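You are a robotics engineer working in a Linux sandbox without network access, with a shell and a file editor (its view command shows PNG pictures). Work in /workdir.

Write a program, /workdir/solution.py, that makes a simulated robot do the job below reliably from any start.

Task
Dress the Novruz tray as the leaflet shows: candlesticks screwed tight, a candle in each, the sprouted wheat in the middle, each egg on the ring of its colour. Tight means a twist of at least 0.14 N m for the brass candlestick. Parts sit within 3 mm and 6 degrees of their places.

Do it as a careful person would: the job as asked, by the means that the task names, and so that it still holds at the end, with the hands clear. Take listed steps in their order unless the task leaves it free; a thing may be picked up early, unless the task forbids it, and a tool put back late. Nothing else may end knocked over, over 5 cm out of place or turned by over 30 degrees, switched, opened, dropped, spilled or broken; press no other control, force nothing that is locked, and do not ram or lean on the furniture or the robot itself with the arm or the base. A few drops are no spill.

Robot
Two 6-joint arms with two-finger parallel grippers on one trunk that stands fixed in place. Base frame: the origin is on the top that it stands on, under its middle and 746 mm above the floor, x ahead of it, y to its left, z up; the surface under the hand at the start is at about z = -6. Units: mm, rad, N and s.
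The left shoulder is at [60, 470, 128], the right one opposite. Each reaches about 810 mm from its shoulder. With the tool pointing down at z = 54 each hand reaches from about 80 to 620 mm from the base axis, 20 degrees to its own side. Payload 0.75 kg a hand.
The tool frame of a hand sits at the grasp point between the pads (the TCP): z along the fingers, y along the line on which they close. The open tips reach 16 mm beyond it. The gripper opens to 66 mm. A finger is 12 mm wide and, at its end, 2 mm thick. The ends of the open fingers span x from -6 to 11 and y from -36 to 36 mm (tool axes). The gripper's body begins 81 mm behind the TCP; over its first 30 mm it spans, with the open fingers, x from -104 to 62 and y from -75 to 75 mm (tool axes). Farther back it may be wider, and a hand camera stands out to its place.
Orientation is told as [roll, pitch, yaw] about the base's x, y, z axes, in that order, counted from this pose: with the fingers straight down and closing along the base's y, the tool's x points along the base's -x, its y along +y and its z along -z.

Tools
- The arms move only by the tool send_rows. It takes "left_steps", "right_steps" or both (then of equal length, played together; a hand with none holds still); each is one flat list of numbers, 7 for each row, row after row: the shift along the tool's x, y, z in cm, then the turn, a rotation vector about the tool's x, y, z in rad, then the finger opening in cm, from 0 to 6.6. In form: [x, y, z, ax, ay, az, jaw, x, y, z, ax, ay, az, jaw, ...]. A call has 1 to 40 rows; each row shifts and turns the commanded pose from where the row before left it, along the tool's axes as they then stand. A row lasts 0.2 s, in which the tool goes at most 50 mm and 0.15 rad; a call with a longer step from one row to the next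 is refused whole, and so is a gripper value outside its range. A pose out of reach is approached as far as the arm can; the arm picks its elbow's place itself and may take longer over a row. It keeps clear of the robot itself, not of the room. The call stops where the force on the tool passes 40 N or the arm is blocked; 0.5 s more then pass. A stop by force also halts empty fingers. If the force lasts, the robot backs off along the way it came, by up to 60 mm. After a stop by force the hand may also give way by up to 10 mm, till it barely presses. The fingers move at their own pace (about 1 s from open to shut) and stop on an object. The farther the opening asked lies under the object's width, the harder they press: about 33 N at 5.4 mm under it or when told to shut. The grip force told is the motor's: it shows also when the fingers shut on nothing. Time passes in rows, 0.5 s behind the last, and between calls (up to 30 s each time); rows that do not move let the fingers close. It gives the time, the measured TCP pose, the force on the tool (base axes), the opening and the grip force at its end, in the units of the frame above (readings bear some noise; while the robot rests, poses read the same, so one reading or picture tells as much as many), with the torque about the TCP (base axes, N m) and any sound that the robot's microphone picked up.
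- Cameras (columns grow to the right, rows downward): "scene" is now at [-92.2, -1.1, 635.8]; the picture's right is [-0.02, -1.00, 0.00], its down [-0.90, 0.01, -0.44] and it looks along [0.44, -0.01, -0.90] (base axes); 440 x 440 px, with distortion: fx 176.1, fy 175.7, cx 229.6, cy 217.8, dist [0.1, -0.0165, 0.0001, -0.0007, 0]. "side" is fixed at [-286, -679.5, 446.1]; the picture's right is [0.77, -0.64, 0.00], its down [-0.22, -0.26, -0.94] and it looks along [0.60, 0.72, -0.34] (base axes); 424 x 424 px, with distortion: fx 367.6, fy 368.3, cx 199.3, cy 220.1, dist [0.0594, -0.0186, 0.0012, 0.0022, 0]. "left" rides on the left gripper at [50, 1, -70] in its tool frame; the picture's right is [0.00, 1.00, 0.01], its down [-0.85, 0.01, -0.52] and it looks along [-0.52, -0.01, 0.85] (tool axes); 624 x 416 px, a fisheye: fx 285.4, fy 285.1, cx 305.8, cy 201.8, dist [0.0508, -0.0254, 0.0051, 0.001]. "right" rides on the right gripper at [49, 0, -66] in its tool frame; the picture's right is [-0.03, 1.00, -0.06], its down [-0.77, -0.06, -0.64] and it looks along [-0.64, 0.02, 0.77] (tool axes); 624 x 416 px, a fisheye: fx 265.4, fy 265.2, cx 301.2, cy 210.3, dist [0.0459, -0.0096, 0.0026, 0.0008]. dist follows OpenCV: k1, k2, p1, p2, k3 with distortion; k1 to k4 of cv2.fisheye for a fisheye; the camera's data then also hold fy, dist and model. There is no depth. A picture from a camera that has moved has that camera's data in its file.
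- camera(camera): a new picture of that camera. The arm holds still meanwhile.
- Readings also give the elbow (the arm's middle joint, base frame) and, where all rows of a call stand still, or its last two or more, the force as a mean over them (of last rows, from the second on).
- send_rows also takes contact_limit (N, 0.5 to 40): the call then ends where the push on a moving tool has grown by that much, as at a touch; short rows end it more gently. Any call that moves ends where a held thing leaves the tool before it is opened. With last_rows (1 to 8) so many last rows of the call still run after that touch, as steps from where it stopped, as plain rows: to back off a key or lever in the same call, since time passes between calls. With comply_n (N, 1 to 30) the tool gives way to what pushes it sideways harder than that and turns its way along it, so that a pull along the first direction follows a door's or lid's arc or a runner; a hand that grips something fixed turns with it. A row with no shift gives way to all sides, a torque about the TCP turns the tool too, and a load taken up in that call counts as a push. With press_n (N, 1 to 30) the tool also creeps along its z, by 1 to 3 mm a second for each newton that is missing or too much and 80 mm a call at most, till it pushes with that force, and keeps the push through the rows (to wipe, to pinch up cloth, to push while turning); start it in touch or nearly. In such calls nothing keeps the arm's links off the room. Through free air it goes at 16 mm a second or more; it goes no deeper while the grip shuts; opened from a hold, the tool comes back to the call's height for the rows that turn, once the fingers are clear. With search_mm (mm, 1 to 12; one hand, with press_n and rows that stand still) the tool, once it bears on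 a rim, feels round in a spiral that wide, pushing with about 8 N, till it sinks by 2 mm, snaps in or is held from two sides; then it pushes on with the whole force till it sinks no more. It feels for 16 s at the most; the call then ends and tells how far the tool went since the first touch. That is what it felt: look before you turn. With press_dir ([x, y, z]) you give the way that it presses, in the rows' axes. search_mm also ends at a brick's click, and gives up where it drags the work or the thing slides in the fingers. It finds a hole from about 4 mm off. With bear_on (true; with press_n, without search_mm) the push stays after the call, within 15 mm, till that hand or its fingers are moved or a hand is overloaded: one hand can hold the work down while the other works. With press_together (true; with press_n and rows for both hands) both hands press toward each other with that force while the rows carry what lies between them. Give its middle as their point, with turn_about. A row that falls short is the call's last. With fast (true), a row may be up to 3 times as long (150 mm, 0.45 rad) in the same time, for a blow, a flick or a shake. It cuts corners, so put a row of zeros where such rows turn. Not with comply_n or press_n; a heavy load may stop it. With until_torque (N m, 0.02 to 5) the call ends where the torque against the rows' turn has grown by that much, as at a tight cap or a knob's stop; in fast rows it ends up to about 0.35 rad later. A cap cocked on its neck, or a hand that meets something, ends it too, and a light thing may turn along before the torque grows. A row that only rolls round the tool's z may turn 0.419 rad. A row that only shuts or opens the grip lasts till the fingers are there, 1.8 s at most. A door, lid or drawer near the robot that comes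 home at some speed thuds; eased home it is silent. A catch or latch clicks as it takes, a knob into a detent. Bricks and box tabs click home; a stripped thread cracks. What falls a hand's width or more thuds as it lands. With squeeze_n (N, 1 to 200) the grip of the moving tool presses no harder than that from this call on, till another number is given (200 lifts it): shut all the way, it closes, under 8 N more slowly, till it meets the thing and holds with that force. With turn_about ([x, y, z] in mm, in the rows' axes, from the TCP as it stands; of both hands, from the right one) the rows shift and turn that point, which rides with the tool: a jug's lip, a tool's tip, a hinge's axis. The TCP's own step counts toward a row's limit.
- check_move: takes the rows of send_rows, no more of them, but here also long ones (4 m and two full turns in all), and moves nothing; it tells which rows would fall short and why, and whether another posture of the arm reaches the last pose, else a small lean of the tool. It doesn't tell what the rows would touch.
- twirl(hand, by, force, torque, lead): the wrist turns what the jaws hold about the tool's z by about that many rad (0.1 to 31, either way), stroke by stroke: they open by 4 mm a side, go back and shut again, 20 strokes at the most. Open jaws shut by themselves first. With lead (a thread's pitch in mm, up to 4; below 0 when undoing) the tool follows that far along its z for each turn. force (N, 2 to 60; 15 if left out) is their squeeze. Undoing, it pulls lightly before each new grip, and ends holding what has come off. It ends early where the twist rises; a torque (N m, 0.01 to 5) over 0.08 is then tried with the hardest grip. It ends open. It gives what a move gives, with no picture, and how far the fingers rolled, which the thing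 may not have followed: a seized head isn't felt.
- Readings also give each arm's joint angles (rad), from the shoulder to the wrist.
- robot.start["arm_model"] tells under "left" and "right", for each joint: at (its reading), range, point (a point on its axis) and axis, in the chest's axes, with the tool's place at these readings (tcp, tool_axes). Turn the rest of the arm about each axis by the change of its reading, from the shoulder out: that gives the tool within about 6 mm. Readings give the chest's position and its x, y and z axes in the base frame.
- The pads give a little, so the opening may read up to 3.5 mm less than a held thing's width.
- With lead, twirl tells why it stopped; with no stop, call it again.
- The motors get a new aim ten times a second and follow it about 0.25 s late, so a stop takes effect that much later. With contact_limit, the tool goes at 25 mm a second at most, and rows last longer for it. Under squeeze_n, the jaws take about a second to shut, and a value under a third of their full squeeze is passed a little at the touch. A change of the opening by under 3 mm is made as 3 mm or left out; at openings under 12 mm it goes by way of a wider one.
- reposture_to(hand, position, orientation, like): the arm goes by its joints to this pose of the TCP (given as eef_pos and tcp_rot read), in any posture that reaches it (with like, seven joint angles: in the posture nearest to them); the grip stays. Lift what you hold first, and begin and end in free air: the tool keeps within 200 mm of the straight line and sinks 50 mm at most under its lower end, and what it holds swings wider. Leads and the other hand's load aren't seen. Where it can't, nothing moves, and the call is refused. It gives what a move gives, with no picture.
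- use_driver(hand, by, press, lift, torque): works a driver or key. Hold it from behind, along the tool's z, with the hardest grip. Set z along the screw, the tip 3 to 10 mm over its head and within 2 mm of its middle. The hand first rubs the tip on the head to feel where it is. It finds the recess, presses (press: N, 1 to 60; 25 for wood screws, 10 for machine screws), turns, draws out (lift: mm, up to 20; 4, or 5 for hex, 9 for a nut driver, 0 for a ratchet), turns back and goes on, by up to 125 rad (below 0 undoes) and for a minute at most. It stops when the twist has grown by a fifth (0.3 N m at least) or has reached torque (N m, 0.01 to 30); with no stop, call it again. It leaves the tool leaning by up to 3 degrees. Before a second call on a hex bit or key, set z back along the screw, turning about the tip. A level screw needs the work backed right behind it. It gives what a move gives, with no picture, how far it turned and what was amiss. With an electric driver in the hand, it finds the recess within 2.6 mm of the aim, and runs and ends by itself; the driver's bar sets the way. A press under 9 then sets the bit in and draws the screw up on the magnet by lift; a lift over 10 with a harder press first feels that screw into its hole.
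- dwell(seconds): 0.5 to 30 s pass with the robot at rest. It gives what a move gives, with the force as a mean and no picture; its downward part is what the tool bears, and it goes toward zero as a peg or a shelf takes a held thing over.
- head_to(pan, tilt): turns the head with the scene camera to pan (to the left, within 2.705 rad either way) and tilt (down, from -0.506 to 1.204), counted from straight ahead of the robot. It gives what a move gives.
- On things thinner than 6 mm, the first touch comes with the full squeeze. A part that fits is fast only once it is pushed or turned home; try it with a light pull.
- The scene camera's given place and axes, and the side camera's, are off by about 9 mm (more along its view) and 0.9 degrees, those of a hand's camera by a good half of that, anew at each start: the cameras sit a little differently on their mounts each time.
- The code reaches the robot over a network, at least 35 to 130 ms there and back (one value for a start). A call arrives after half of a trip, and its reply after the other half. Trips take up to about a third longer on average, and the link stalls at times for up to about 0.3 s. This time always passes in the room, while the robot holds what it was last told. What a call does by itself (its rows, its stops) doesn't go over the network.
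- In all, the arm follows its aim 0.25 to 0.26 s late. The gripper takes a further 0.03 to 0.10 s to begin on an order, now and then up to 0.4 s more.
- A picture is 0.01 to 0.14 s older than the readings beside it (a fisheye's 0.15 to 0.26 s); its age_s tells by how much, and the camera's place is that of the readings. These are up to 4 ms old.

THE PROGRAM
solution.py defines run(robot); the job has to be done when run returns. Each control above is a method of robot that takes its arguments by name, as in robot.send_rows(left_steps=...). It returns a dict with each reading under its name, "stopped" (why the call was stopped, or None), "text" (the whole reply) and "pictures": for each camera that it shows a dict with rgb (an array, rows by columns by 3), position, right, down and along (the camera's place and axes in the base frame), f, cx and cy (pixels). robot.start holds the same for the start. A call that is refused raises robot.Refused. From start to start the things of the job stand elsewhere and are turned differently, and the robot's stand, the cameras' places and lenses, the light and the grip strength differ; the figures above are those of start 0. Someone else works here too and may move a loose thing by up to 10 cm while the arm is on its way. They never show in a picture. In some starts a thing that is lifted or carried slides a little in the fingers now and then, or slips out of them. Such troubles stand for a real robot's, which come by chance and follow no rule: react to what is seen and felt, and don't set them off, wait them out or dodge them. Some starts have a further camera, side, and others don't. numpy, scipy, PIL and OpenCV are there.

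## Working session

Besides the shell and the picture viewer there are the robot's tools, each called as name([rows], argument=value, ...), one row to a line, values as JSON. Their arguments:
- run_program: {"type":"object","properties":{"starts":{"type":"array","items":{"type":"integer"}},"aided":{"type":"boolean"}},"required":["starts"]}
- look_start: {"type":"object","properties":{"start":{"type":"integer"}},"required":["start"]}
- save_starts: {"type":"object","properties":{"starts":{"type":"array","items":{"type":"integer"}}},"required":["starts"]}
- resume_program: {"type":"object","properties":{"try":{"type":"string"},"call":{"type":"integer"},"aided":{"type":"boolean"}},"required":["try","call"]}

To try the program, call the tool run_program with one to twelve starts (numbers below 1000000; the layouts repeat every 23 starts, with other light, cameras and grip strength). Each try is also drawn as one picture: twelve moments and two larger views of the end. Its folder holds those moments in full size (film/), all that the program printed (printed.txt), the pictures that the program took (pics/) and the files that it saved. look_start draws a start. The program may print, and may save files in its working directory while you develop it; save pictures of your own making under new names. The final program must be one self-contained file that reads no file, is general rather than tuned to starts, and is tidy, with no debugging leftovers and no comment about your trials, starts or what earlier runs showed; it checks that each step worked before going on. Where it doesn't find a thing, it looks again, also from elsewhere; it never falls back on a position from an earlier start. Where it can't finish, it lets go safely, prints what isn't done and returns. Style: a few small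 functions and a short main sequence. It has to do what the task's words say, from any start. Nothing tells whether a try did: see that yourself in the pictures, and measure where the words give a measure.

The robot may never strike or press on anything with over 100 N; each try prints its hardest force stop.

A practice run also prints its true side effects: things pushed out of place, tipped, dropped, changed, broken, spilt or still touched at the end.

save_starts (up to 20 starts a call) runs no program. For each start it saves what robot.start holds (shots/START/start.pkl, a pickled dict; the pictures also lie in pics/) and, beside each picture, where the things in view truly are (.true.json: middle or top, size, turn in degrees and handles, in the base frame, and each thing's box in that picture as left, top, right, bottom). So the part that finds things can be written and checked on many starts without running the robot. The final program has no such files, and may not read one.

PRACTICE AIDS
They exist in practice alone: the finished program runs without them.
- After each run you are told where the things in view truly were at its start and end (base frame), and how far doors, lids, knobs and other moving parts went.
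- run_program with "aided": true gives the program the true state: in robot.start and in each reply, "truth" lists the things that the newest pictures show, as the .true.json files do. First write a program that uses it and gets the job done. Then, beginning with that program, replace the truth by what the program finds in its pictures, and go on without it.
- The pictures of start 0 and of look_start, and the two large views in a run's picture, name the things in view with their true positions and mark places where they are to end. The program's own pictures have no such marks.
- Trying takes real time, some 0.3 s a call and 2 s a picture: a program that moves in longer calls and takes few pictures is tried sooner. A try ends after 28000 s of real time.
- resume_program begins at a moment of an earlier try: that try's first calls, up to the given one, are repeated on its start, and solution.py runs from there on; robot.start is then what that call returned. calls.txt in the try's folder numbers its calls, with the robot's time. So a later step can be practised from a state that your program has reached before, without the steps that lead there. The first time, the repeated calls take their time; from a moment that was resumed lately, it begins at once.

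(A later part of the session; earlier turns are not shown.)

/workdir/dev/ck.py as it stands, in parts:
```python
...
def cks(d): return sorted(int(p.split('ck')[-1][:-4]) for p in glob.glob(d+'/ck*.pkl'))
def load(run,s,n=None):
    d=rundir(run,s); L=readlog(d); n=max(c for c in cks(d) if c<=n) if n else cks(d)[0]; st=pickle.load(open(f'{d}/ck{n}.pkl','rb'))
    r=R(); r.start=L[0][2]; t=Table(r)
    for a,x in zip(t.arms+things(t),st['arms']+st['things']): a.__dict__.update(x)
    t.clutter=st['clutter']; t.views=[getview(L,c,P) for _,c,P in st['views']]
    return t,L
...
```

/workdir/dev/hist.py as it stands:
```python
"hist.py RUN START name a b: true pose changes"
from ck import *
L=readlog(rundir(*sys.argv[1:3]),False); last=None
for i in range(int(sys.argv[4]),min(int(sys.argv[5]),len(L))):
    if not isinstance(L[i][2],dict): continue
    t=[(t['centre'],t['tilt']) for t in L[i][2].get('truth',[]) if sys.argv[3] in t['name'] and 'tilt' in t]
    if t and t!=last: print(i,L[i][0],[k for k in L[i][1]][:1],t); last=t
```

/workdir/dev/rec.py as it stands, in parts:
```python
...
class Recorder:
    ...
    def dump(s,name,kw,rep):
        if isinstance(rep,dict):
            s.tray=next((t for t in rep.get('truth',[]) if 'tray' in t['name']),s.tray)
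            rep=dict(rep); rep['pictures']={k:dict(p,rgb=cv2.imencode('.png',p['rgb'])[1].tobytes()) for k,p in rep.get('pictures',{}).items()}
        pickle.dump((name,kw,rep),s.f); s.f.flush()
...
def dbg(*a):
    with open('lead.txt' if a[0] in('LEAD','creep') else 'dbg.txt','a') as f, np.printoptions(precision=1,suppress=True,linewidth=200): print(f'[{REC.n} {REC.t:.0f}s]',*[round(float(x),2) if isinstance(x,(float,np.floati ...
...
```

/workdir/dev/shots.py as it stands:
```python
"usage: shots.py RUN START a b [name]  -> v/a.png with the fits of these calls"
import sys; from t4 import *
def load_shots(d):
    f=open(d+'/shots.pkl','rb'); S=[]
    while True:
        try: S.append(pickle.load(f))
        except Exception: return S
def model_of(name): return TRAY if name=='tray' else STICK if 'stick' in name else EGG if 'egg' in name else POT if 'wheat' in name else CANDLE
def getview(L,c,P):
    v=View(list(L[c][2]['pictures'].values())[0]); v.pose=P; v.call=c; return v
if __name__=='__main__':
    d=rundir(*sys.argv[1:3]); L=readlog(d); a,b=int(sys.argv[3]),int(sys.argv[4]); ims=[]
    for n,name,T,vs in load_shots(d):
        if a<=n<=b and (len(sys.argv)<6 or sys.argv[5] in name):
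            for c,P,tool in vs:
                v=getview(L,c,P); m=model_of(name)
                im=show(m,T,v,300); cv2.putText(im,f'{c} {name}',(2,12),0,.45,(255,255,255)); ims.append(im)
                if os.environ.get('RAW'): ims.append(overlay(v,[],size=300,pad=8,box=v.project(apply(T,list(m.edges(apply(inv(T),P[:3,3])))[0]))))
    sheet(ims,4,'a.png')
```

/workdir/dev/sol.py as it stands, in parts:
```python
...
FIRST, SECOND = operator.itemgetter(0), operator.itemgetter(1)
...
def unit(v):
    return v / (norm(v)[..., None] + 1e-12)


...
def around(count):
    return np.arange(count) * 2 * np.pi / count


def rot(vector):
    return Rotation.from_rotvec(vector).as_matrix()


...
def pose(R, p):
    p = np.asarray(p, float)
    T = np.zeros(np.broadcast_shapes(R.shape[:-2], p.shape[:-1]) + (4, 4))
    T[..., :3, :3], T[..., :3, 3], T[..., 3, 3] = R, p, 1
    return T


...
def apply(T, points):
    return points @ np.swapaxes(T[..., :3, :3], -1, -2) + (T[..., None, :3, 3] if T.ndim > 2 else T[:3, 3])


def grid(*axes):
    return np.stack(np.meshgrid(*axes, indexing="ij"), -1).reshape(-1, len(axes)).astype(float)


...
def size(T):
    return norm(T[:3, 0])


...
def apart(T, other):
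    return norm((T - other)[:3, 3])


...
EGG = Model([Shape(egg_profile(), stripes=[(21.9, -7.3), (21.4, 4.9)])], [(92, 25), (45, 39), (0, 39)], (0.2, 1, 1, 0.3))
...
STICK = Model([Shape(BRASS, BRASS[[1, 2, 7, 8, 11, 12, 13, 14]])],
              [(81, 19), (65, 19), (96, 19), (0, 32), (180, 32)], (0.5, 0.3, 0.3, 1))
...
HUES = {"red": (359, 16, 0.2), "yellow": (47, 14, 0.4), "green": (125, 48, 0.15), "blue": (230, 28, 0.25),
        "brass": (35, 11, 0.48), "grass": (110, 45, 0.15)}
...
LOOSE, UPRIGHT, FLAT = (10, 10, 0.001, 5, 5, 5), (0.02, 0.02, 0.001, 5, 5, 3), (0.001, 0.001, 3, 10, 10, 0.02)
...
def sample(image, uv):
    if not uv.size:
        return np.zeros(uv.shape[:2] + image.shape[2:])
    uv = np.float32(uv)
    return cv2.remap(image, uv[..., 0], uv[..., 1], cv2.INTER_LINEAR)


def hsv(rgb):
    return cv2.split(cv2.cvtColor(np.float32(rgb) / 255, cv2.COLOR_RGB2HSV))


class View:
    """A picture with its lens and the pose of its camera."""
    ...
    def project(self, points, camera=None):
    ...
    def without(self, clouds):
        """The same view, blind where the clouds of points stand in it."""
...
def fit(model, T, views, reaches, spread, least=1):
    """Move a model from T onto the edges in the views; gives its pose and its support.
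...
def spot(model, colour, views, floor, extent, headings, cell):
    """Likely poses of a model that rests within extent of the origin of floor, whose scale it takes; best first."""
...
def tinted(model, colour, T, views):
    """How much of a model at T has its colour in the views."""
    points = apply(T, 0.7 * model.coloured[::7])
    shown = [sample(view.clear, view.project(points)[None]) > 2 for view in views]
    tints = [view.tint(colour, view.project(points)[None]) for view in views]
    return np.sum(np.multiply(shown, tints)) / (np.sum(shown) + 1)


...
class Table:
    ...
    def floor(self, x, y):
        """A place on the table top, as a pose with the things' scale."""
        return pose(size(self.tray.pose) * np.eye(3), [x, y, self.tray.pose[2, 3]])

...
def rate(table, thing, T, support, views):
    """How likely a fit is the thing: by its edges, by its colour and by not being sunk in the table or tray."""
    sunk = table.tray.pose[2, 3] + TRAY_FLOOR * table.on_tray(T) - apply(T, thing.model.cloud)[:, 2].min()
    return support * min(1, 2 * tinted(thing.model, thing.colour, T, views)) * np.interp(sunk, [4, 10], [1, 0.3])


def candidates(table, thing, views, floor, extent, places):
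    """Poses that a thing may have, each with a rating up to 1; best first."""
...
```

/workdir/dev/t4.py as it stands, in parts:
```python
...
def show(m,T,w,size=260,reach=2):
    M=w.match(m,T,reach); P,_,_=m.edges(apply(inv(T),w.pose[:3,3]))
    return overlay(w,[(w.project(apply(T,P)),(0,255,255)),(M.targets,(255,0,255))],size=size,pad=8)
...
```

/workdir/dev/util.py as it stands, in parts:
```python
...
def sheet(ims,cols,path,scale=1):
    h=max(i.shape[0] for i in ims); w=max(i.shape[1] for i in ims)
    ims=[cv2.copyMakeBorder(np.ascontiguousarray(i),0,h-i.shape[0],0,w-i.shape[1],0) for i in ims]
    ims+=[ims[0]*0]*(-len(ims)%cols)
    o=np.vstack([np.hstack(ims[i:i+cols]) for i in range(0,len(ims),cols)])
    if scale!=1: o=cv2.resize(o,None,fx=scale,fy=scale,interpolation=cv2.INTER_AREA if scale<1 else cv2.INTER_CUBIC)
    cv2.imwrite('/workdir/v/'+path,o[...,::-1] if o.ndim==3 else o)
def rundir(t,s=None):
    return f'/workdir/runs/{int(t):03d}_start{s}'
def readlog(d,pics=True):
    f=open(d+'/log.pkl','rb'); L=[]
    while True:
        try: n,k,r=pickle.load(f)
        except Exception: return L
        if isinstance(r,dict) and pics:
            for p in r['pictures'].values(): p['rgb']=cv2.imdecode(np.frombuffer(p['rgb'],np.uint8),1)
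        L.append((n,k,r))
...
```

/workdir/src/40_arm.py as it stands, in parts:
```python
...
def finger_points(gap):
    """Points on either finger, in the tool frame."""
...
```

View /workdir/v/b.png

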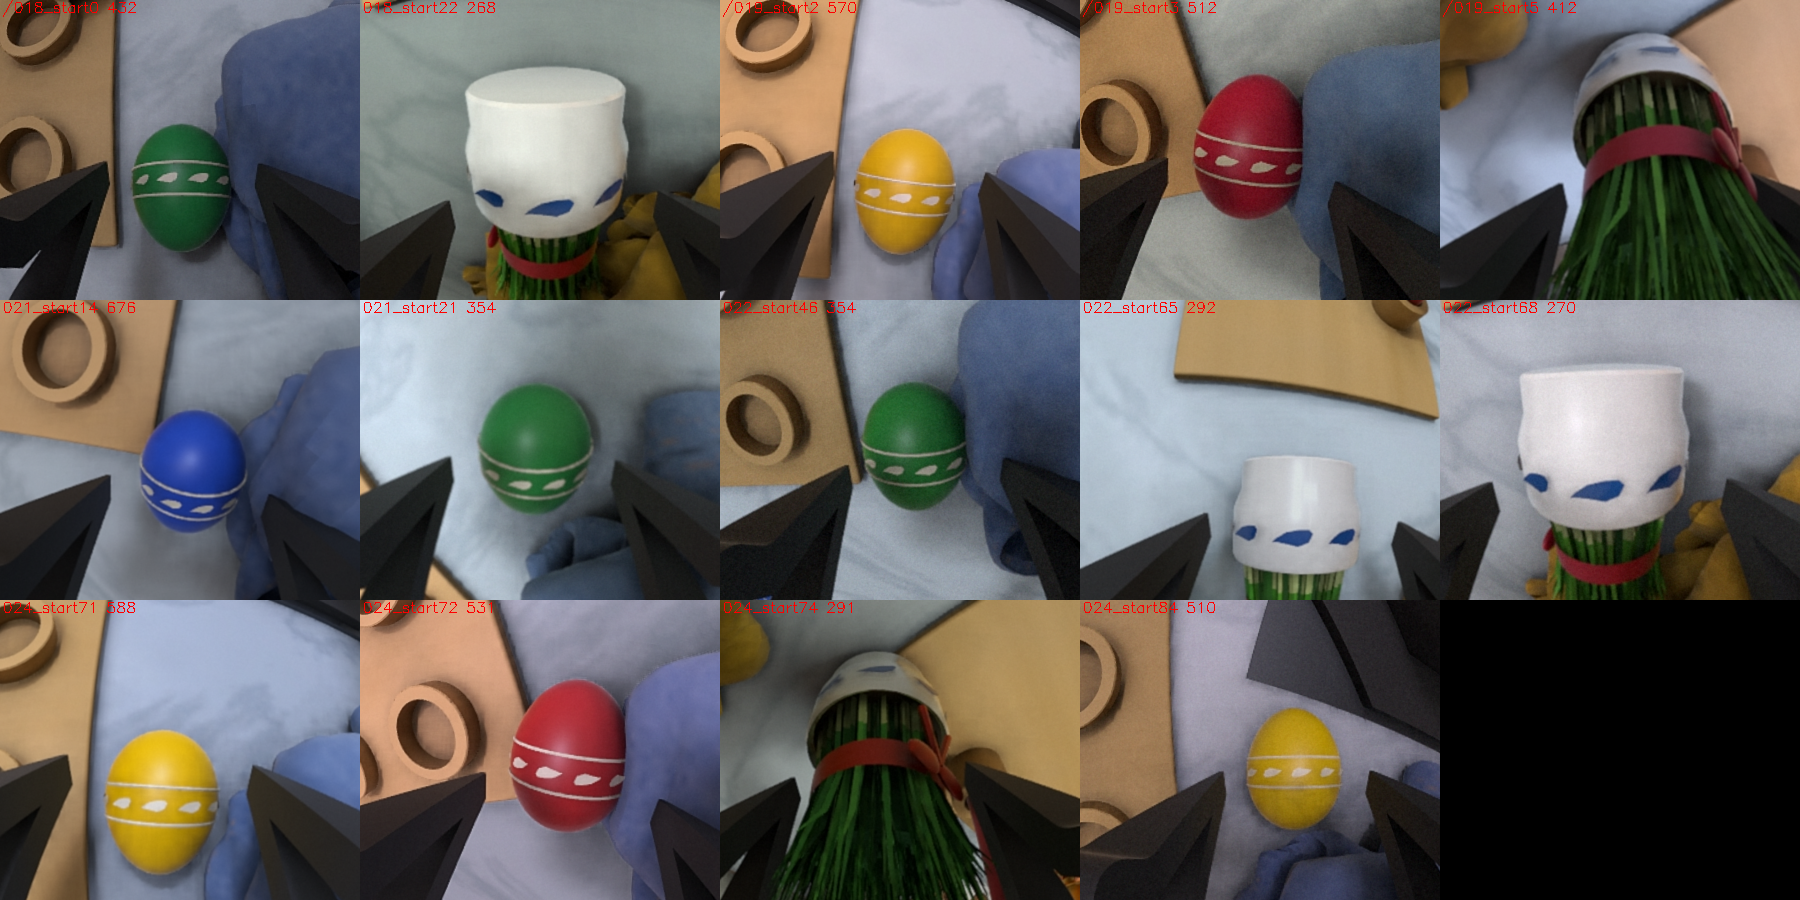

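```bash
cd /workdir/dev; cat > t71.py <<'E'
from ck import *
np.set_printoptions(precision=2,suppress=True,linewidth=200)
t,L=load(24,76); d=rundir(24,76); th=t.sticks[1]
n,name,T,vs=[s for s in load_shots(d) if s[0]==96][0]; V=[getview(L,c,P).without([apply(tool,f) for f in finger_points(66)]) for c,P,tool in vs]
sc=size(T); F=[]
for h in around(16):
    for dx,dy in grid([-6,6],[-6,6]):
        T,s=fit(STICK,pose(sc*rot(h*Z)@rot(1.41*Y),[156+dx,-252+dy,15]),V,(11,8,6,4,3,2),LOOSE); F.append((s,T))
F.sort(key=FIRST,reverse=True)
for s,T in F[:3]: print(T[:3,3],unit(T[:3,2]),round(s,2),tinted(STICK,'brass',T,V),rate(t,th,T,s,V))
T=F[0][1]
for v in V:
    h,s,vv=hsv(sample(v.rgb,v.project(apply(T,0.7*STICK.coloured[::7]))[None])); print(np.percentile(h,[10,50,90]),np.percentile(s,[10,50,90]))
found=spot(STICK,'brass',V,t.floor(153,-251),(150,150),around(24),2.0)
print([(k,U[:3,3],unit(U[:3,2])) for k,U in enumerate(found) if apart(U,T)<30][:8])
print([(U[:3,3],unit(U[:3,2]),r) for U,r in candidates(t,th,V,t.floor(153,-251),(150,150),3)])
print([x for x in L[96][2]['truth'] if 'stick' in x['name']])
E
python3 t71.py;  grep "inspect\|SETB\|plan" ../runs/024_start76/dbg.txt | sed -n 20,70p | cut -c1-110
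```

```text
[ 154.08 -249.22   11.25] [0.99 0.08 0.15] 0.54 0.29472941584631385 0.3199567771191716
[ 154.09 -249.2    11.29] [0.99 0.08 0.15] 0.53 0.29385796419976296 0.3129556516005861
[ 153.96 -249.11   11.38] [0.98 0.09 0.15] 0.53 0.29598375444441755 0.3120162078101568
[43.2  47.41 51.56] [0.3  0.63 0.76]
[42.16 45.93 53.08] [0.31 0.67 0.82]
[(74, array([ 153.  , -251.  ,   14.04]), array([ 0.99,  0.  , -0.1 ])), (94, array([ 153.  , -251.  ,   14.04]), array([0.99, 0.  , 0.16])), (105, array([ 155.  , -249.  ,   14.04]), array([0.91, 0.  , 0.42])), (107, array([ 151.  , -247.  ,   14.04]), array([ 0.96,  0.26, -0.1 ])), (108, array([ 155.  , -251.  ,   14.04]), array([0.88, 0.23, 0.42])), (109, array([ 155.  , -251.  ,   14.04]), array([0.95, 0.26, 0.16])), (114, array([ 153.  , -251.  ,   14.04]), array([-0.99,  0.  ,  0.16])), (128, array([ 157.  , -245.  ,   14.04]), array([-0.99,  0.  , -0.1 ]))]
[(array([ 154.08, -249.24,   11.25]), array([0.99, 0.08, 0.15]), np.float64(0.32250814207887674)), (array([ 242.99, -178.8 ,   30.38]), array([-0., -0.,  1.]), np.float64(0.2129032258064516)), (array([ 137.71, -252.2 ,   28.24]), array([-0., -0.,  1.]), np.float64(0.15529796301742108)), (array([ 247.68, -166.78,   10.03]), array([ 0.51, -0.86, -0.04]), np.float64(0.1546722190760956)), (array([ 296.89, -198.8 ,   18.54]), array([ 0.97, -0.25,  0.02]), np.float64(0.15275018480088975)), (array([ 164.05, -240.82,   20.76]), array([ 0., -0.,  1.]), np.float64(0.0669165593784708))]
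[{'name': 'brass candlestick', 'centre': [156.0, -252.0, 17.0], 'size': [40.0, 40.0, 52.0], 'yaw': 103.0, 'tilt': 81, 'foot_top_z': [-15.0, 48.0]}, {'name': 'brass candlestick', 'centre': [272.0, -188.0, 25.0], 'size': [40.0, 40.0, 52.0], 'yaw': -113.0, 'tilt': 80, 'foot_top_z': [-7.0, 56.0]}]
[301 620s] inspect candlestick [493.5  79.1  24.7] 10.24 0.39 <err 210.0 -101.1 -7.6 tilt 0>
[307 632s] inspect candlestick [486.9  83.7  23.9] 174.43 0.43 <err 203.4 -96.4 -8.3 tilt 0>
[312 641s] inspect candlestick [490.   80.6  26.3] 4.35 0.43 <err 206.5 -99.5 -6.0 tilt 0>
[318 661s] inspect candlestick [ 154.7 -250.    13.4] 80.01 0.54 <err 3.8 -1.8 -1.9 tilt 81>
[322 668s] inspect candlestick [ 153.7 -249.6   13.4] 81.42 0.35 <err 2.8 -1.5 -1.9 tilt 81>
[327 676s] inspect candlestick [ 153.4 -250.    14.6] 82.06 0.35 <err 2.5 -1.9 -0.7 tilt 81>
[333 695s] inspect candlestick [484.4  73.2  26.3] 170.24 0.3 <err 200.8 -107.0 -5.9 tilt 0>
[337 706s] inspect candlestick [489.1  80.9  27.4] 1.75 0.41 <err 205.5 -99.2 -4.8 tilt 0>
[342 717s] inspect candlestick [490.2  80.5  24.8] 1.87 0.41 <err 206.6 -99.6 -7.5 tilt 0>
[347 731s] inspect candlestick [ 154.1 -250.5   13.4] 82.17 0.36 <err 3.3 -2.4 -1.9 tilt 81>
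[351 738s] inspect candlestick [ 154.5 -250.3   13.2] 81.31 0.33 <err 3.7 -2.2 -2.0 tilt 81>
[355 746s] inspect candlestick [ 154.5 -250.5   13. ] 81.62 0.34 <err 3.7 -2.3 -2.3 tilt 81>
[392 815s] inspect candlestick [486.3  76.3  25.5] 10.2 0.25 <err 202.7 -103.9 -6.8 tilt 0>
[397 823s] inspect candlestick [490.3  80.8  26.6] 0.79 0.36 <err 206.7 -99.3 -5.7 tilt 0>
[403 834s] inspect candlestick [490.1  80.7  26.8] 0.65 0.36 <err 206.6 -99.5 -5.5 tilt 0>
[407 842s] inspect candlestick [481.7  83.5  30. ] 176.47 0.41 <err 198.2 -96.6 -2.3 tilt 0>
[413 852s] inspect candlestick [485.7  82.   30.7] 147.04 0.31 <err 202.2 -98.1 -1.6 tilt 0>
[419 863s] inspect candlestick [497.2  82.6  14. ] 81.36 0.39 <err 213.7 -97.6 -18.3 tilt 0>
[423 873s] inspect candlestick [297.2 158.7  27. ] 172.4 0.2 <err 13.7 -21.4 -5.3 tilt 0>
[423 873s] SETBACK candlestick it is nowhere to be seen
[430 885s] inspect candlestick [486.5  74.7  24.4] 1.34 0.36 <err 200.9 -106.3 -7.9 tilt 0>
[435 897s] inspect candlestick [489.9  76.   28.1] 16.29 0.4 <err 204.3 -105.0 -4.1 tilt 0>
[440 909s] inspect candlestick [488.3  80.7  22.4] 172.63 0.49 <err 202.7 -100.3 -9.9 tilt 0>
[440 909s] plan candlestick left lean -126.0 pick 18.33 total 23.66 to [100.   80.   14.8] 81.0
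[448 928s] SETBACK candlestick it is not held as meant
[458 943s] inspect candlestick [496.1  73.1  20.9] 160.3 0.42 <err 211.3 -108.4 -11.3 tilt 0>
[462 953s] inspect candlestick [502.   92.7  16. ] 77.36 0.46 <err 217.3 -88.8 -16.3 tilt 0>
[462 953s] plan candlestick left lean -63.0 pick 56.06 total 56.84 to 0 0.0
[464 970s] SETBACK candlestick it has been moved
[471 979s] inspect candlestick [545.6  74.6  28.8] 28.2 0.41 <err 261.2 -107.0 -3.5 tilt 0>
[477 998s] inspect candlestick [542.8  77.2  27.2] 176.21 0.44 <err 258.4 -104.4 -5.1 tilt 0>
[481 1008s] inspect candlestick [546.6  78.4  27.9] 172.23 0.44 <err 262.2 -103.2 -4.4 tilt 0>
[485 1027s] inspect candlestick [239.1  48.8  28.3] 0.31 0.17 <err -45.3 -132.8 -4.0 tilt 0>
[489 1042s] inspect candlestick [538.2  85.5  23.3] 1.15 0.3 <err 253.8 -96.1 -9.0 tilt 0>
[495 1052s] inspect candlestick [545.3  78.2  28.9] 1.22 0.36 <err 260.9 -103.4 -3.4 tilt 0>
[499 1062s] inspect candlestick [541.1  81.5  22.9] 169.41 0.48 <err 256.7 -100.1 -9.4 tilt 0>
[499 1062s] plan candlestick left lean 117.0 pick 56.42 total 59.87 to [ 100.  -160.    14.8] 81.0
[502 1074s] SETBACK candlestick it has been moved
[509 1088s] inspect candlestick [545.6  75.9  19.6] 170.27 0.47 <err 260.7 -105.5 -12.6 tilt 0>
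[509 1088s] plan candlestick left lean 117.0 pick 56.71 total 59.99 to [100.  120.   14.8] 81.0
[512 1100s] SETBACK candlestick it has been moved
[518 1113s] inspect candlestick [547.   77.1  26.1] 2.21 0.41 <err 262.0 -103.9 -6.2 tilt 0>
[523 1122s] inspect candlestick [545.9  76.9  26.9] 2.26 0.41 <err 260.9 -104.1 -5.3 tilt 0>
[528 1130s] inspect candlestick [547.8  76.7  25.2] 4.53 0.42 <err 262.8 -104.3 -7.0 tilt 0>
[533 1144s] inspect candlestick [545.6  60.4  15.7] 98.46 0.47 <err 260.6 -120.6 -16.6 tilt 0>
[539 1153s] inspect candlestick [541.5  72.   31.2] 30.66 0.35 <err 256.5 -109.1 -1.1 tilt 0>
[543 1163s] inspect candlestick [547.4  76.8  26.7] 1.3 0.48 <err 262.4 -104.2 -5.6 tilt 0>
[543 1163s] plan candlestick left lean -18.0 pick 55.72 total 55.74 to 0 0.0
[545 1176s] SETBACK candlestick it has been moved
[551 1185s] inspect candlestick [543.3  82.2  20.8] 163.8 0.49 <err 258.8 -99.3 -11.5 tilt 0>
[551 1185s] plan candlestick right lean 117.0 pick 56.37 total 59.73 to [ 100.  -160.    14.8] 81.0
```

```bash
cd /workdir/dev; cat > t72.py <<'E'
"colours of things off the tray, raw and white-balanced"
from ck import *
np.set_printoptions(precision=2,suppress=True,linewidth=200)
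dec=lambda p:cv2.imdecode(np.frombuffer(p['rgb'],np.uint8),1)
def white(ims):
    rgb=np.vstack([i[:200,150:470] for i in ims]); _,s,v=hsv(rgb); w=np.median(rgb[(s<.3)&(v>.3)],0); return w.mean()/w
R={}
for d in sorted(glob.glob('../runs/01[89]_*')+glob.glob('../runs/02[0124]_*')):
    if not cks(d) or not os.path.exists(d+'/shots.pkl'): continue
    L=readlog(d,False); good={int(l[1:].split()[0]) for l in open(d+'/dbg.txt') if '] inspect' in l and '<err' in l and max(abs(float(x)) for x in l.split('<err')[1].split()[:3])<9}
    st=pickle.load(open(f'{d}/ck{cks(d)[0]}.pkl','rb')); tray=st['things'][0]['pose']
    W={s:white([dec(l[2]['pictures'][s]) for l in L[1:70] if l[0]=='camera' and l[1]['camera']==s]) for s in('left','right')}
    for n,name,T,vs in load_shots(d):
        if n in good and len(vs)==2 and name!='tray' and apart(T,tray)>160:
            side=L[n][1]['camera']; key=(name,d[-11:],side[0],int(T[0,3]/50),int(T[1,3]/50))
            for c,P,tool in vs:
                p=list(L[c][2]['pictures'].values())[0]; v=View(dict(p,rgb=dec(p))); v.pose=P; m=model_of(name)
                R.setdefault(key,[W[side]]).append(sample(v.rgb,v.project(apply(T,0.7*m.coloured[::7]))[None]))
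pickle.dump(R,open('/tmp/hues.pkl','wb'))
for name in sorted({k[0] for k in R}):
    col={'candlestick':'brass','candle':'red','sprouted wheat':'grass'}.get(name,name.split()[0])
    for wb in(0,1):
        A=[]
        for k,v in R.items():
            if k[0]==name: h,s,_=hsv(np.hstack(v[1:])*v[0]**wb); A.append([np.median((h-HUES[col][0]+540)%360-180)+HUES[col][0],np.median(s)])
        A=np.array(A); print(name,wb,len(A),HUES[col],*[np.percentile(a,[0,5,50,95,100]) for a in A.T],A.std(0))
E
time python3 t72.py; grep -h "\] plan" ../runs/02[124]_*/dbg.txt | grep -v "pick 5[56]" | sed 's/.*pick \([0-9.]*\) total \([0-9.]*\).*/\1 \2/' | sort -rn | head -12 | tr '\n' ';'
```

```text
blue egg 0 52 (230, 28, 0.25) [217.93 220.86 226.36 230.6  232.5 ] [0.59 0.64 0.7  0.76 0.77] [3.04 0.04]
blue egg 1 52 (230, 28, 0.25) [220.26 221.8  225.75 229.34 230.13] [0.6  0.62 0.69 0.73 0.76] [2.26 0.03]
candle 0 67 (359, 16, 0.2) [350.75 353.36 359.23 366.62 370.47] [0.68 0.71 0.77 0.86 0.9 ] [4.68 0.05]
candle 1 67 (359, 16, 0.2) [353.54 354.53 359.98 366.94 370.38] [0.7  0.72 0.78 0.87 0.91] [4.2  0.04]
candlestick 0 108 (35, 11, 0.48) [29.25 30.   34.92 40.73 45.71] [0.55 0.61 0.69 0.79 0.88] [3.34 0.06]
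candlestick 1 108 (35, 11, 0.48) [27.14 29.72 33.55 38.27 39.86] [0.59 0.64 0.71 0.8  0.88] [2.56 0.05]
green egg 0 60 (125, 48, 0.15) [116.44 122.85 133.29 140.02 141.33] [0.51 0.56 0.64 0.69 0.71] [5.53 0.04]
green egg 1 60 (125, 48, 0.15) [117.88 122.48 129.7  135.54 136.54] [0.53 0.57 0.63 0.68 0.69] [4.37 0.04]
red egg 0 45 (359, 16, 0.2) [349.17 352.16 359.34 365.85 366.72] [0.05 0.67 0.75 0.8  0.82] [4.35 0.11]
red egg 1 45 (359, 16, 0.2) [351.14 352.08 360.36 365.9  367.49] [0.13 0.7  0.76 0.81 0.84] [4.23 0.1 ]
sprouted wheat 0 48 (110, 45, 0.15) [ 56.98  94.64  99.87 105.84 109.57] [0.59 0.62 0.69 0.78 0.8 ] [7.   0.05]
sprouted wheat 1 48 (110, 45, 0.15) [ 63.33  91.41  98.12 102.83 107.33] [0.61 0.63 0.71 0.79 0.8 ] [6.02 0.05]
yellow egg 0 52 (47, 14, 0.4) [34.18 37.63 45.34 50.13 52.5 ] [0.73 0.76 0.83 0.89 0.92] [4.27 0.04]
yellow egg 1 52 (47, 14, 0.4) [34.96 37.85 42.3  46.73 47.15] [0.77 0.78 0.85 0.9  0.93] [2.77 0.04]
18.33 23.66;13.32 16.51;12.32 17.26;11.37 16.31;10.31 15.25;8.6 12.23;5.63 9.74;5.2 5.8;4.8 5.21;4.73 5.63;4.6 5.05;4.39 5.23;
real	0m23.335s
user	0m23.851s
sys	0m1.410s
```

```bash
cd /workdir/dev; grep "\] plan" ../runs/02[124]_*/dbg.txt | grep -v "start76" | awk '{for(i=1;i<=NF;i++) if($i=="pick" && $(i+1)>3.5) print}' | cut -c9-150; cat > t73.py <<'E'
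from ck import *
np.set_printoptions(precision=3,suppress=True,linewidth=200)
dec=lambda p:cv2.imdecode(np.frombuffer(p['rgb'],np.uint8),1)
def white(rgb):
    _,s,v=hsv(rgb); m=(s<.3)&(v>.3); w=np.median(rgb[m],0); return w.mean()/w,m.mean()
E=[];F=[];M=[];G=[]
for d in sorted(glob.glob('../runs/02[124]_*')):
    L=readlog(d,False)
    for s in('left','right'):
        W=white(np.vstack([dec(l[2]['pictures'][s])[:200,150:470] for l in L[1:70] if l[0]=='camera' and l[1]['camera']==s]))[0]
        w,m=white(dec(L[0][2]['pictures'][s])); E.append(w-W); M.append(m); G.append(W)
        F+=[white(dec(l[2]['pictures'][s]))[0]-W for l in L[1::9] if l[0]=='camera' and l[1]['camera']==s]
print(np.std(G,0),np.mean(E,0),np.std(E,0),abs(np.array(E)).max(0),min(M),np.mean(F,0),np.std(F,0),abs(np.array(F)).max(0))
E
python3 t73.py
```

```text
021_start12/dbg.txt:[332 634s] plan sprouted wheat right lean -153.0 pick 10.31 total 15.25 to [ 180.  -240.    22.1] 95.0
021_start12/dbg.txt:[343 654s] plan sprouted wheat right lean -153.0 pick 11.37 total 16.31 to [ 180.  -240.    22.1] 95.0
021_start12/dbg.txt:[354 675s] plan sprouted wheat right lean -153.0 pick 12.32 total 17.26 to [ 180.  -240.    22.1] 95.0
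021_start12/dbg.txt:[365 695s] plan sprouted wheat right lean 108.0 pick 13.32 total 16.51 to [ 260.  -240.    30.5] 95.0
021_start13/dbg.txt:[415 797s] plan green egg left lean -72.0 pick 8.6 total 12.23 to [180.  200.   16.8] 100.0
021_start13/dbg.txt:[491 914s] plan blue egg right lean -45.0 pick 4.6 total 5.05 to 0 0.0
021_start17/dbg.txt:[128 263s] plan candlestick right lean -108.0 pick 4.32 total 8.85 to [ 100.  -120.     7.7] 81.0
021_start18/dbg.txt:[83 158s] plan candlestick right lean -63.0 pick 4.39 total 5.23 to 0 0.0
022_start46/dbg.txt:[423 807s] plan yellow egg left lean -45.0 pick 4.8 total 5.21 to 0 0.0
022_start52/dbg.txt:[106 184s] plan candlestick right lean 126.0 pick 5.63 total 9.74 to [100.  -80.   18.4] 81.0
022_start65/dbg.txt:[519 998s] plan red egg left lean -63.0 pick 4.73 total 5.63 to 0 0.0
022_start66/dbg.txt:[745 1377s] plan red egg left lean -54.0 pick 5.2 total 5.8 to 0 0.0
[0.034 0.021 0.032] [-0.024  0.001  0.02 ] [0.011 0.007 0.011] [0.052 0.018 0.039] 0.3254861624753452 [-0.019 -0.     0.019] [0.023 0.006 0.023] [0.11  0.049 0.167]
```

```bash
cd /workdir/dev; grep "RESULT.*egg" ../runs/024_*/dbg.txt | awk '{t=$NF; sub(">","",t); if (t+0>=2 || $(NF-6)>2.5) print}' | cut -c13-120; python3 hist.py 24 84 "red dyed" 600 830 | tail -5; python3 t44.py 24 2>&1 | tail -20 | cut -c1-200
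```

```text
start70/dbg.txt:[767 1350s] RESULT yellow egg [-1.   0.3 -0.1] 3.54 <true 0.1 -0.2 0.1 tilt 1>
start70/dbg.txt:[777 1377s] RESULT red egg [-0.9 -0.3  1.2] 2.71 <true -0.6 -0.3 -0.9 tilt 1>
start72/dbg.txt:[524 1016s] RESULT green egg [ 0.1 -0.1  0.5] 2.27 <true -1.1 -0.7 -0.0 tilt 2>
start72/dbg.txt:[588 1128s] RESULT red egg [-0.1 -0.4  0.2] 2.67 <true 0.1 -0.3 -0.0 tilt 1>
start72/dbg.txt:[706 1312s] RESULT green egg [-0.4  0.3  1.2] 3.67 <true -1.1 -0.7 -0.0 tilt 3>
start74/dbg.txt:[460 900s] RESULT yellow egg [0.  1.2 1.6] 4.54 <true 0.8 0.3 -0.2 tilt 5>
start74/dbg.txt:[531 1015s] RESULT blue egg [ 0.4 -0.1  1.4] 1.87 <true 0.2 0.7 -0.2 tilt 2>
start78/dbg.txt:[481 888s] RESULT red egg [ 0.4 -1.   0.2] 6.62 <true -0.4 0.9 -1.1 tilt 5>
start78/dbg.txt:[514 932s] RESULT red egg [ 0.2 -1.   1. ] 2.01 <true -0.4 0.9 -0.1 tilt 2>
start78/dbg.txt:[670 1186s] RESULT red egg [-0.1 -1.8  2.2] 4.14 <true -0.4 0.9 -0.1 tilt 2>
start80/dbg.txt:[479 867s] RESULT yellow egg [ 0.8 -0.1  0.2] 2.57 <true -0.1 -1.2 -1.1 tilt 3>
start80/dbg.txt:[519 933s] RESULT blue egg [-1.6  0.7  1.3] 0.86 <true 0.1 0.2 -1.1 tilt 2>
start84/dbg.txt:[468 847s] RESULT green egg [1.6 1.3 1. ] 4.47 <true 0.1 -1.1 -1.1 tilt 5>
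start84/dbg.txt:[717 1218s] RESULT red egg [-0.5 -1.   0.4] 2.14 <true -1.1 0.1 -0.1 tilt 5>
start84/dbg.txt:[819 1377s] RESULT red egg [-0.5 -0.9  0.5] 2.88 <true -1.1 0.1 -0.1 tilt 5>
698 send_rows ['left_steps'] [([203.0, 58.0, 43.0], 1)]
699 send_rows ['left_steps'] [([204.0, 59.0, 43.0], 1)]
700 send_rows ['left_steps'] [([203.0, 57.0, 38.0], 1)]
703 send_rows ['left_steps'] [([202.0, 58.0, 36.0], 1)]
708 send_rows ['left_steps'] [([201.0, 58.0, 36.0], 5)]

024_start70 size 258 grip 23 start 322: F890(slip 5) S899(slip 23)
024_start70 size 258 grip 23 start 27: F909(slip 9) S!920(slip 22) F920(slip 3) S!920(slip 34) F920(slip 22) S!920(slip 34) F920(slip 3) S!920(slip 34) F920(slip 3) S!920(slip 34) F919(slip 73) F920(s
024_start71 size 262 grip 25 start 197: F1014(slip 4) S1030(slip 9)
024_start71 size 262 grip 24 start 40: F1017(slip 4) S1029(slip 11)
024_start72 size 287 grip 21 start 191: F1113(slip 0) S1123(slip 21)
024_start72 size 287 grip 21 start 119: F1136(slip 90) F1137(slip 16) S1137(slip 20)
024_start74 size 290 grip 33 start 205: F1028(slip 4) S1042(slip 2)
024_start74 size 290 grip 33 start 339: F1032(slip 1) S1043(slip 2)
024_start76 size 255 grip 22 start 125: F1160(slip 11) S1165(slip 10)
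024_start78 size 284 grip 33 start 120: F912(slip -1) S915(slip 13)
024_start78 size 284 grip 33 start 127: F898(slip 10) S913(slip 1)
024_start80 size 278 grip 33 start 27: F936(slip 5) S946(slip 20)
024_start80 size 278 grip 33 start 63: F960(slip 2) S961(slip 0)
024_start84 size 257 grip 31 start 3: F1108(slip -2) S!1119(slip 22) F1119(slip 6) S1119(slip 7)
024_start84 size 257 grip 31 start 275: F1087(slip -2) S1102(slip 7)
```

```bash
cd /workdir/dev; cat t44.py | head -30; grep "roll\|SETB" ../runs/024_start70/dbg.txt | cut -c1-150 | tail -22; python3 - <<'E'
from ck import *
d=rundir(24,84); L=readlog(d); ims=[]
for n,name,T,vs in load_shots(d):
    if n in(717,819) and 'egg' in name:
        for c,P,tool in vs:
            v=getview(L,c,P); U,s=fit(EGG,T,[v],(5,4,3,2,2),LOOSE); print(n,np.degrees(unit(U[:3,2])[:2]).round(1),unit(P[:3,3]-T[:3,3]).round(2),s); ims.append(show(EGG,U,v,400))
sheet(ims,4,'a.png')
E
```

```text
from ck import *
import sys
for run in map(int,sys.argv[1:]):
  for d in sorted(glob.glob(f'../runs/{run:03d}_*')):
    L=readlog(d)
    def st(i,p):
        for j in range(i,len(L)):
            r=L[j][2]
            if isinstance(r,dict) and L[j][0]=='camera':
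                s=[t for t in r['truth'] if 'candlestick' in t['name'] and 'size' in t]; tr=[t for t in r['truth'] if 'tray' in t['name']]
                if s and tr:
                    s=min(s,key=lambda t:norm(np.array(t['centre'])-p)); return s['yaw']-tr[0]['yaw'],tr[0]['size'][0]
    tot,lastp,out=0,None,''
    for i,(n,kw,r) in enumerate(L):
        if n=='send_rows' and 'until_torque' in kw:
            side='left' if 'left_steps' in kw else 'right'; p=np.array(r[side+'_eef_pos']); pr=L[i-1][2]
            j=max(k for k in range(i) if L[k][0]=='camera')
            a,b=st(j,p),st(i,p)
            if not a or not b: continue
            if lastp is None or norm(p-lastp)>50: tot=0; out+=f'\n{d[-11:]} size {a[1]:.0f} grip {r[side+"_gripper_force"]:.0f} start {a[0]%360:.0f}:'
            lastp=p
            rolled=abs(np.degrees(r[side+'_joint angles'][6]-pr[side+'_joint angles'][6]))
            t=-(b[0]-a[0]); t=rolled+(t-rolled+180)%360-180; tot+=t
            if r['stopped'] or kw['until_torque']>0.1: out+=f' {"F" if kw["until_torque"]<0.1 else "S"}{"" if r["stopped"] else "!"}{tot:.0f}(slip {rolled-t:.0f})'
    print(out,end='')
[114 218s] roll 5.4 2.69 26.3 {}
[125 250s] roll 5.4 2.68 26.9 {}
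[136 282s] roll 5.4 2.21 26.9 {'stopped': 'stopped in row 37 (left hand): the torque grew by the amount asked; the commanded pose is now the measured 
[147 313s] roll 0.6 -2.14 26.3 {'stopped': 'stopped in row 40 (left hand): the torque grew by the amount asked; the commanded pose is now the measured
[204 417s] roll 5.4 2.68 26.3 {}
[214 448s] roll 5.4 2.68 26.3 {}
[227 481s] roll 5.4 2.68 26.3 {'stopped': 'stopped in row 40 (right hand): the torque grew by the amount asked; the commanded pose is now the measured
[239 515s] roll 0.6 -2.12 26.9 {}
[249 527s] roll 5.4 -2.64 27.2 {'stopped': 'stopped in row 3 (right hand): the torque grew by the amount asked; the commanded pose is now the measured
[259 548s] roll 0.6 -2.11 23.0 {}
[270 560s] roll 5.4 -2.3 26.6 {'stopped': 'stopped in row 5 (right hand): the torque grew by the amount asked; the commanded pose is now the measured 
[280 584s] roll 0.6 -2.1 26.0 {}
[289 594s] roll 5.4 -2.64 27.2 {'stopped': 'stopped in row 3 (right hand): the torque grew by the amount asked; the commanded pose is now the measured
[298 617s] roll 0.6 -2.1 23.0 {}
[308 627s] roll 5.4 -2.65 27.2 {'stopped': 'stopped in row 3 (right hand): the torque grew by the amount asked; the commanded pose is now the measured
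[317 650s] roll 0.6 -2.1 23.5 {}
[328 666s] roll 5.4 -1.43 0.0 {'stopped': 'stopped in row 10 (right hand): the held thing left the tool; the commanded pose is now the measured one'}
[328 666s] SETBACK candlestick stopped in row 10 (right hand): the held thing left the tool; the commanded pose is now the measured one
[352 701s] roll 5.4 -1.65 24.1 {'stopped': 'stopped in row 9 (right hand): the torque grew by the amount asked; the commanded pose is now the measured
[362 726s] roll 0.6 -2.12 26.6 {}
[373 738s] roll 5.4 -2.66 26.6 {'stopped': 'stopped in row 2 (right hand): the torque grew by the amount asked; the commanded pose is now the measured
[382 746s] roll 0.6 -2.67 26.6 {'stopped': 'stopped in row 4 (right hand): the torque grew by the amount asked; the commanded pose is now the measured
717 [-1.7 -0.4] [-0.48 -0.49  0.72] 0.8063063063063063
717 [-2.5  1.4] [0.49 0.47 0.74] 0.8526785714285714
819 [-3.3  3.5] [ 0.   -0.68  0.74] 0.7932489451476793
819 [-1.2  0.1] [-0.49 -0.49  0.72] 0.84375
```

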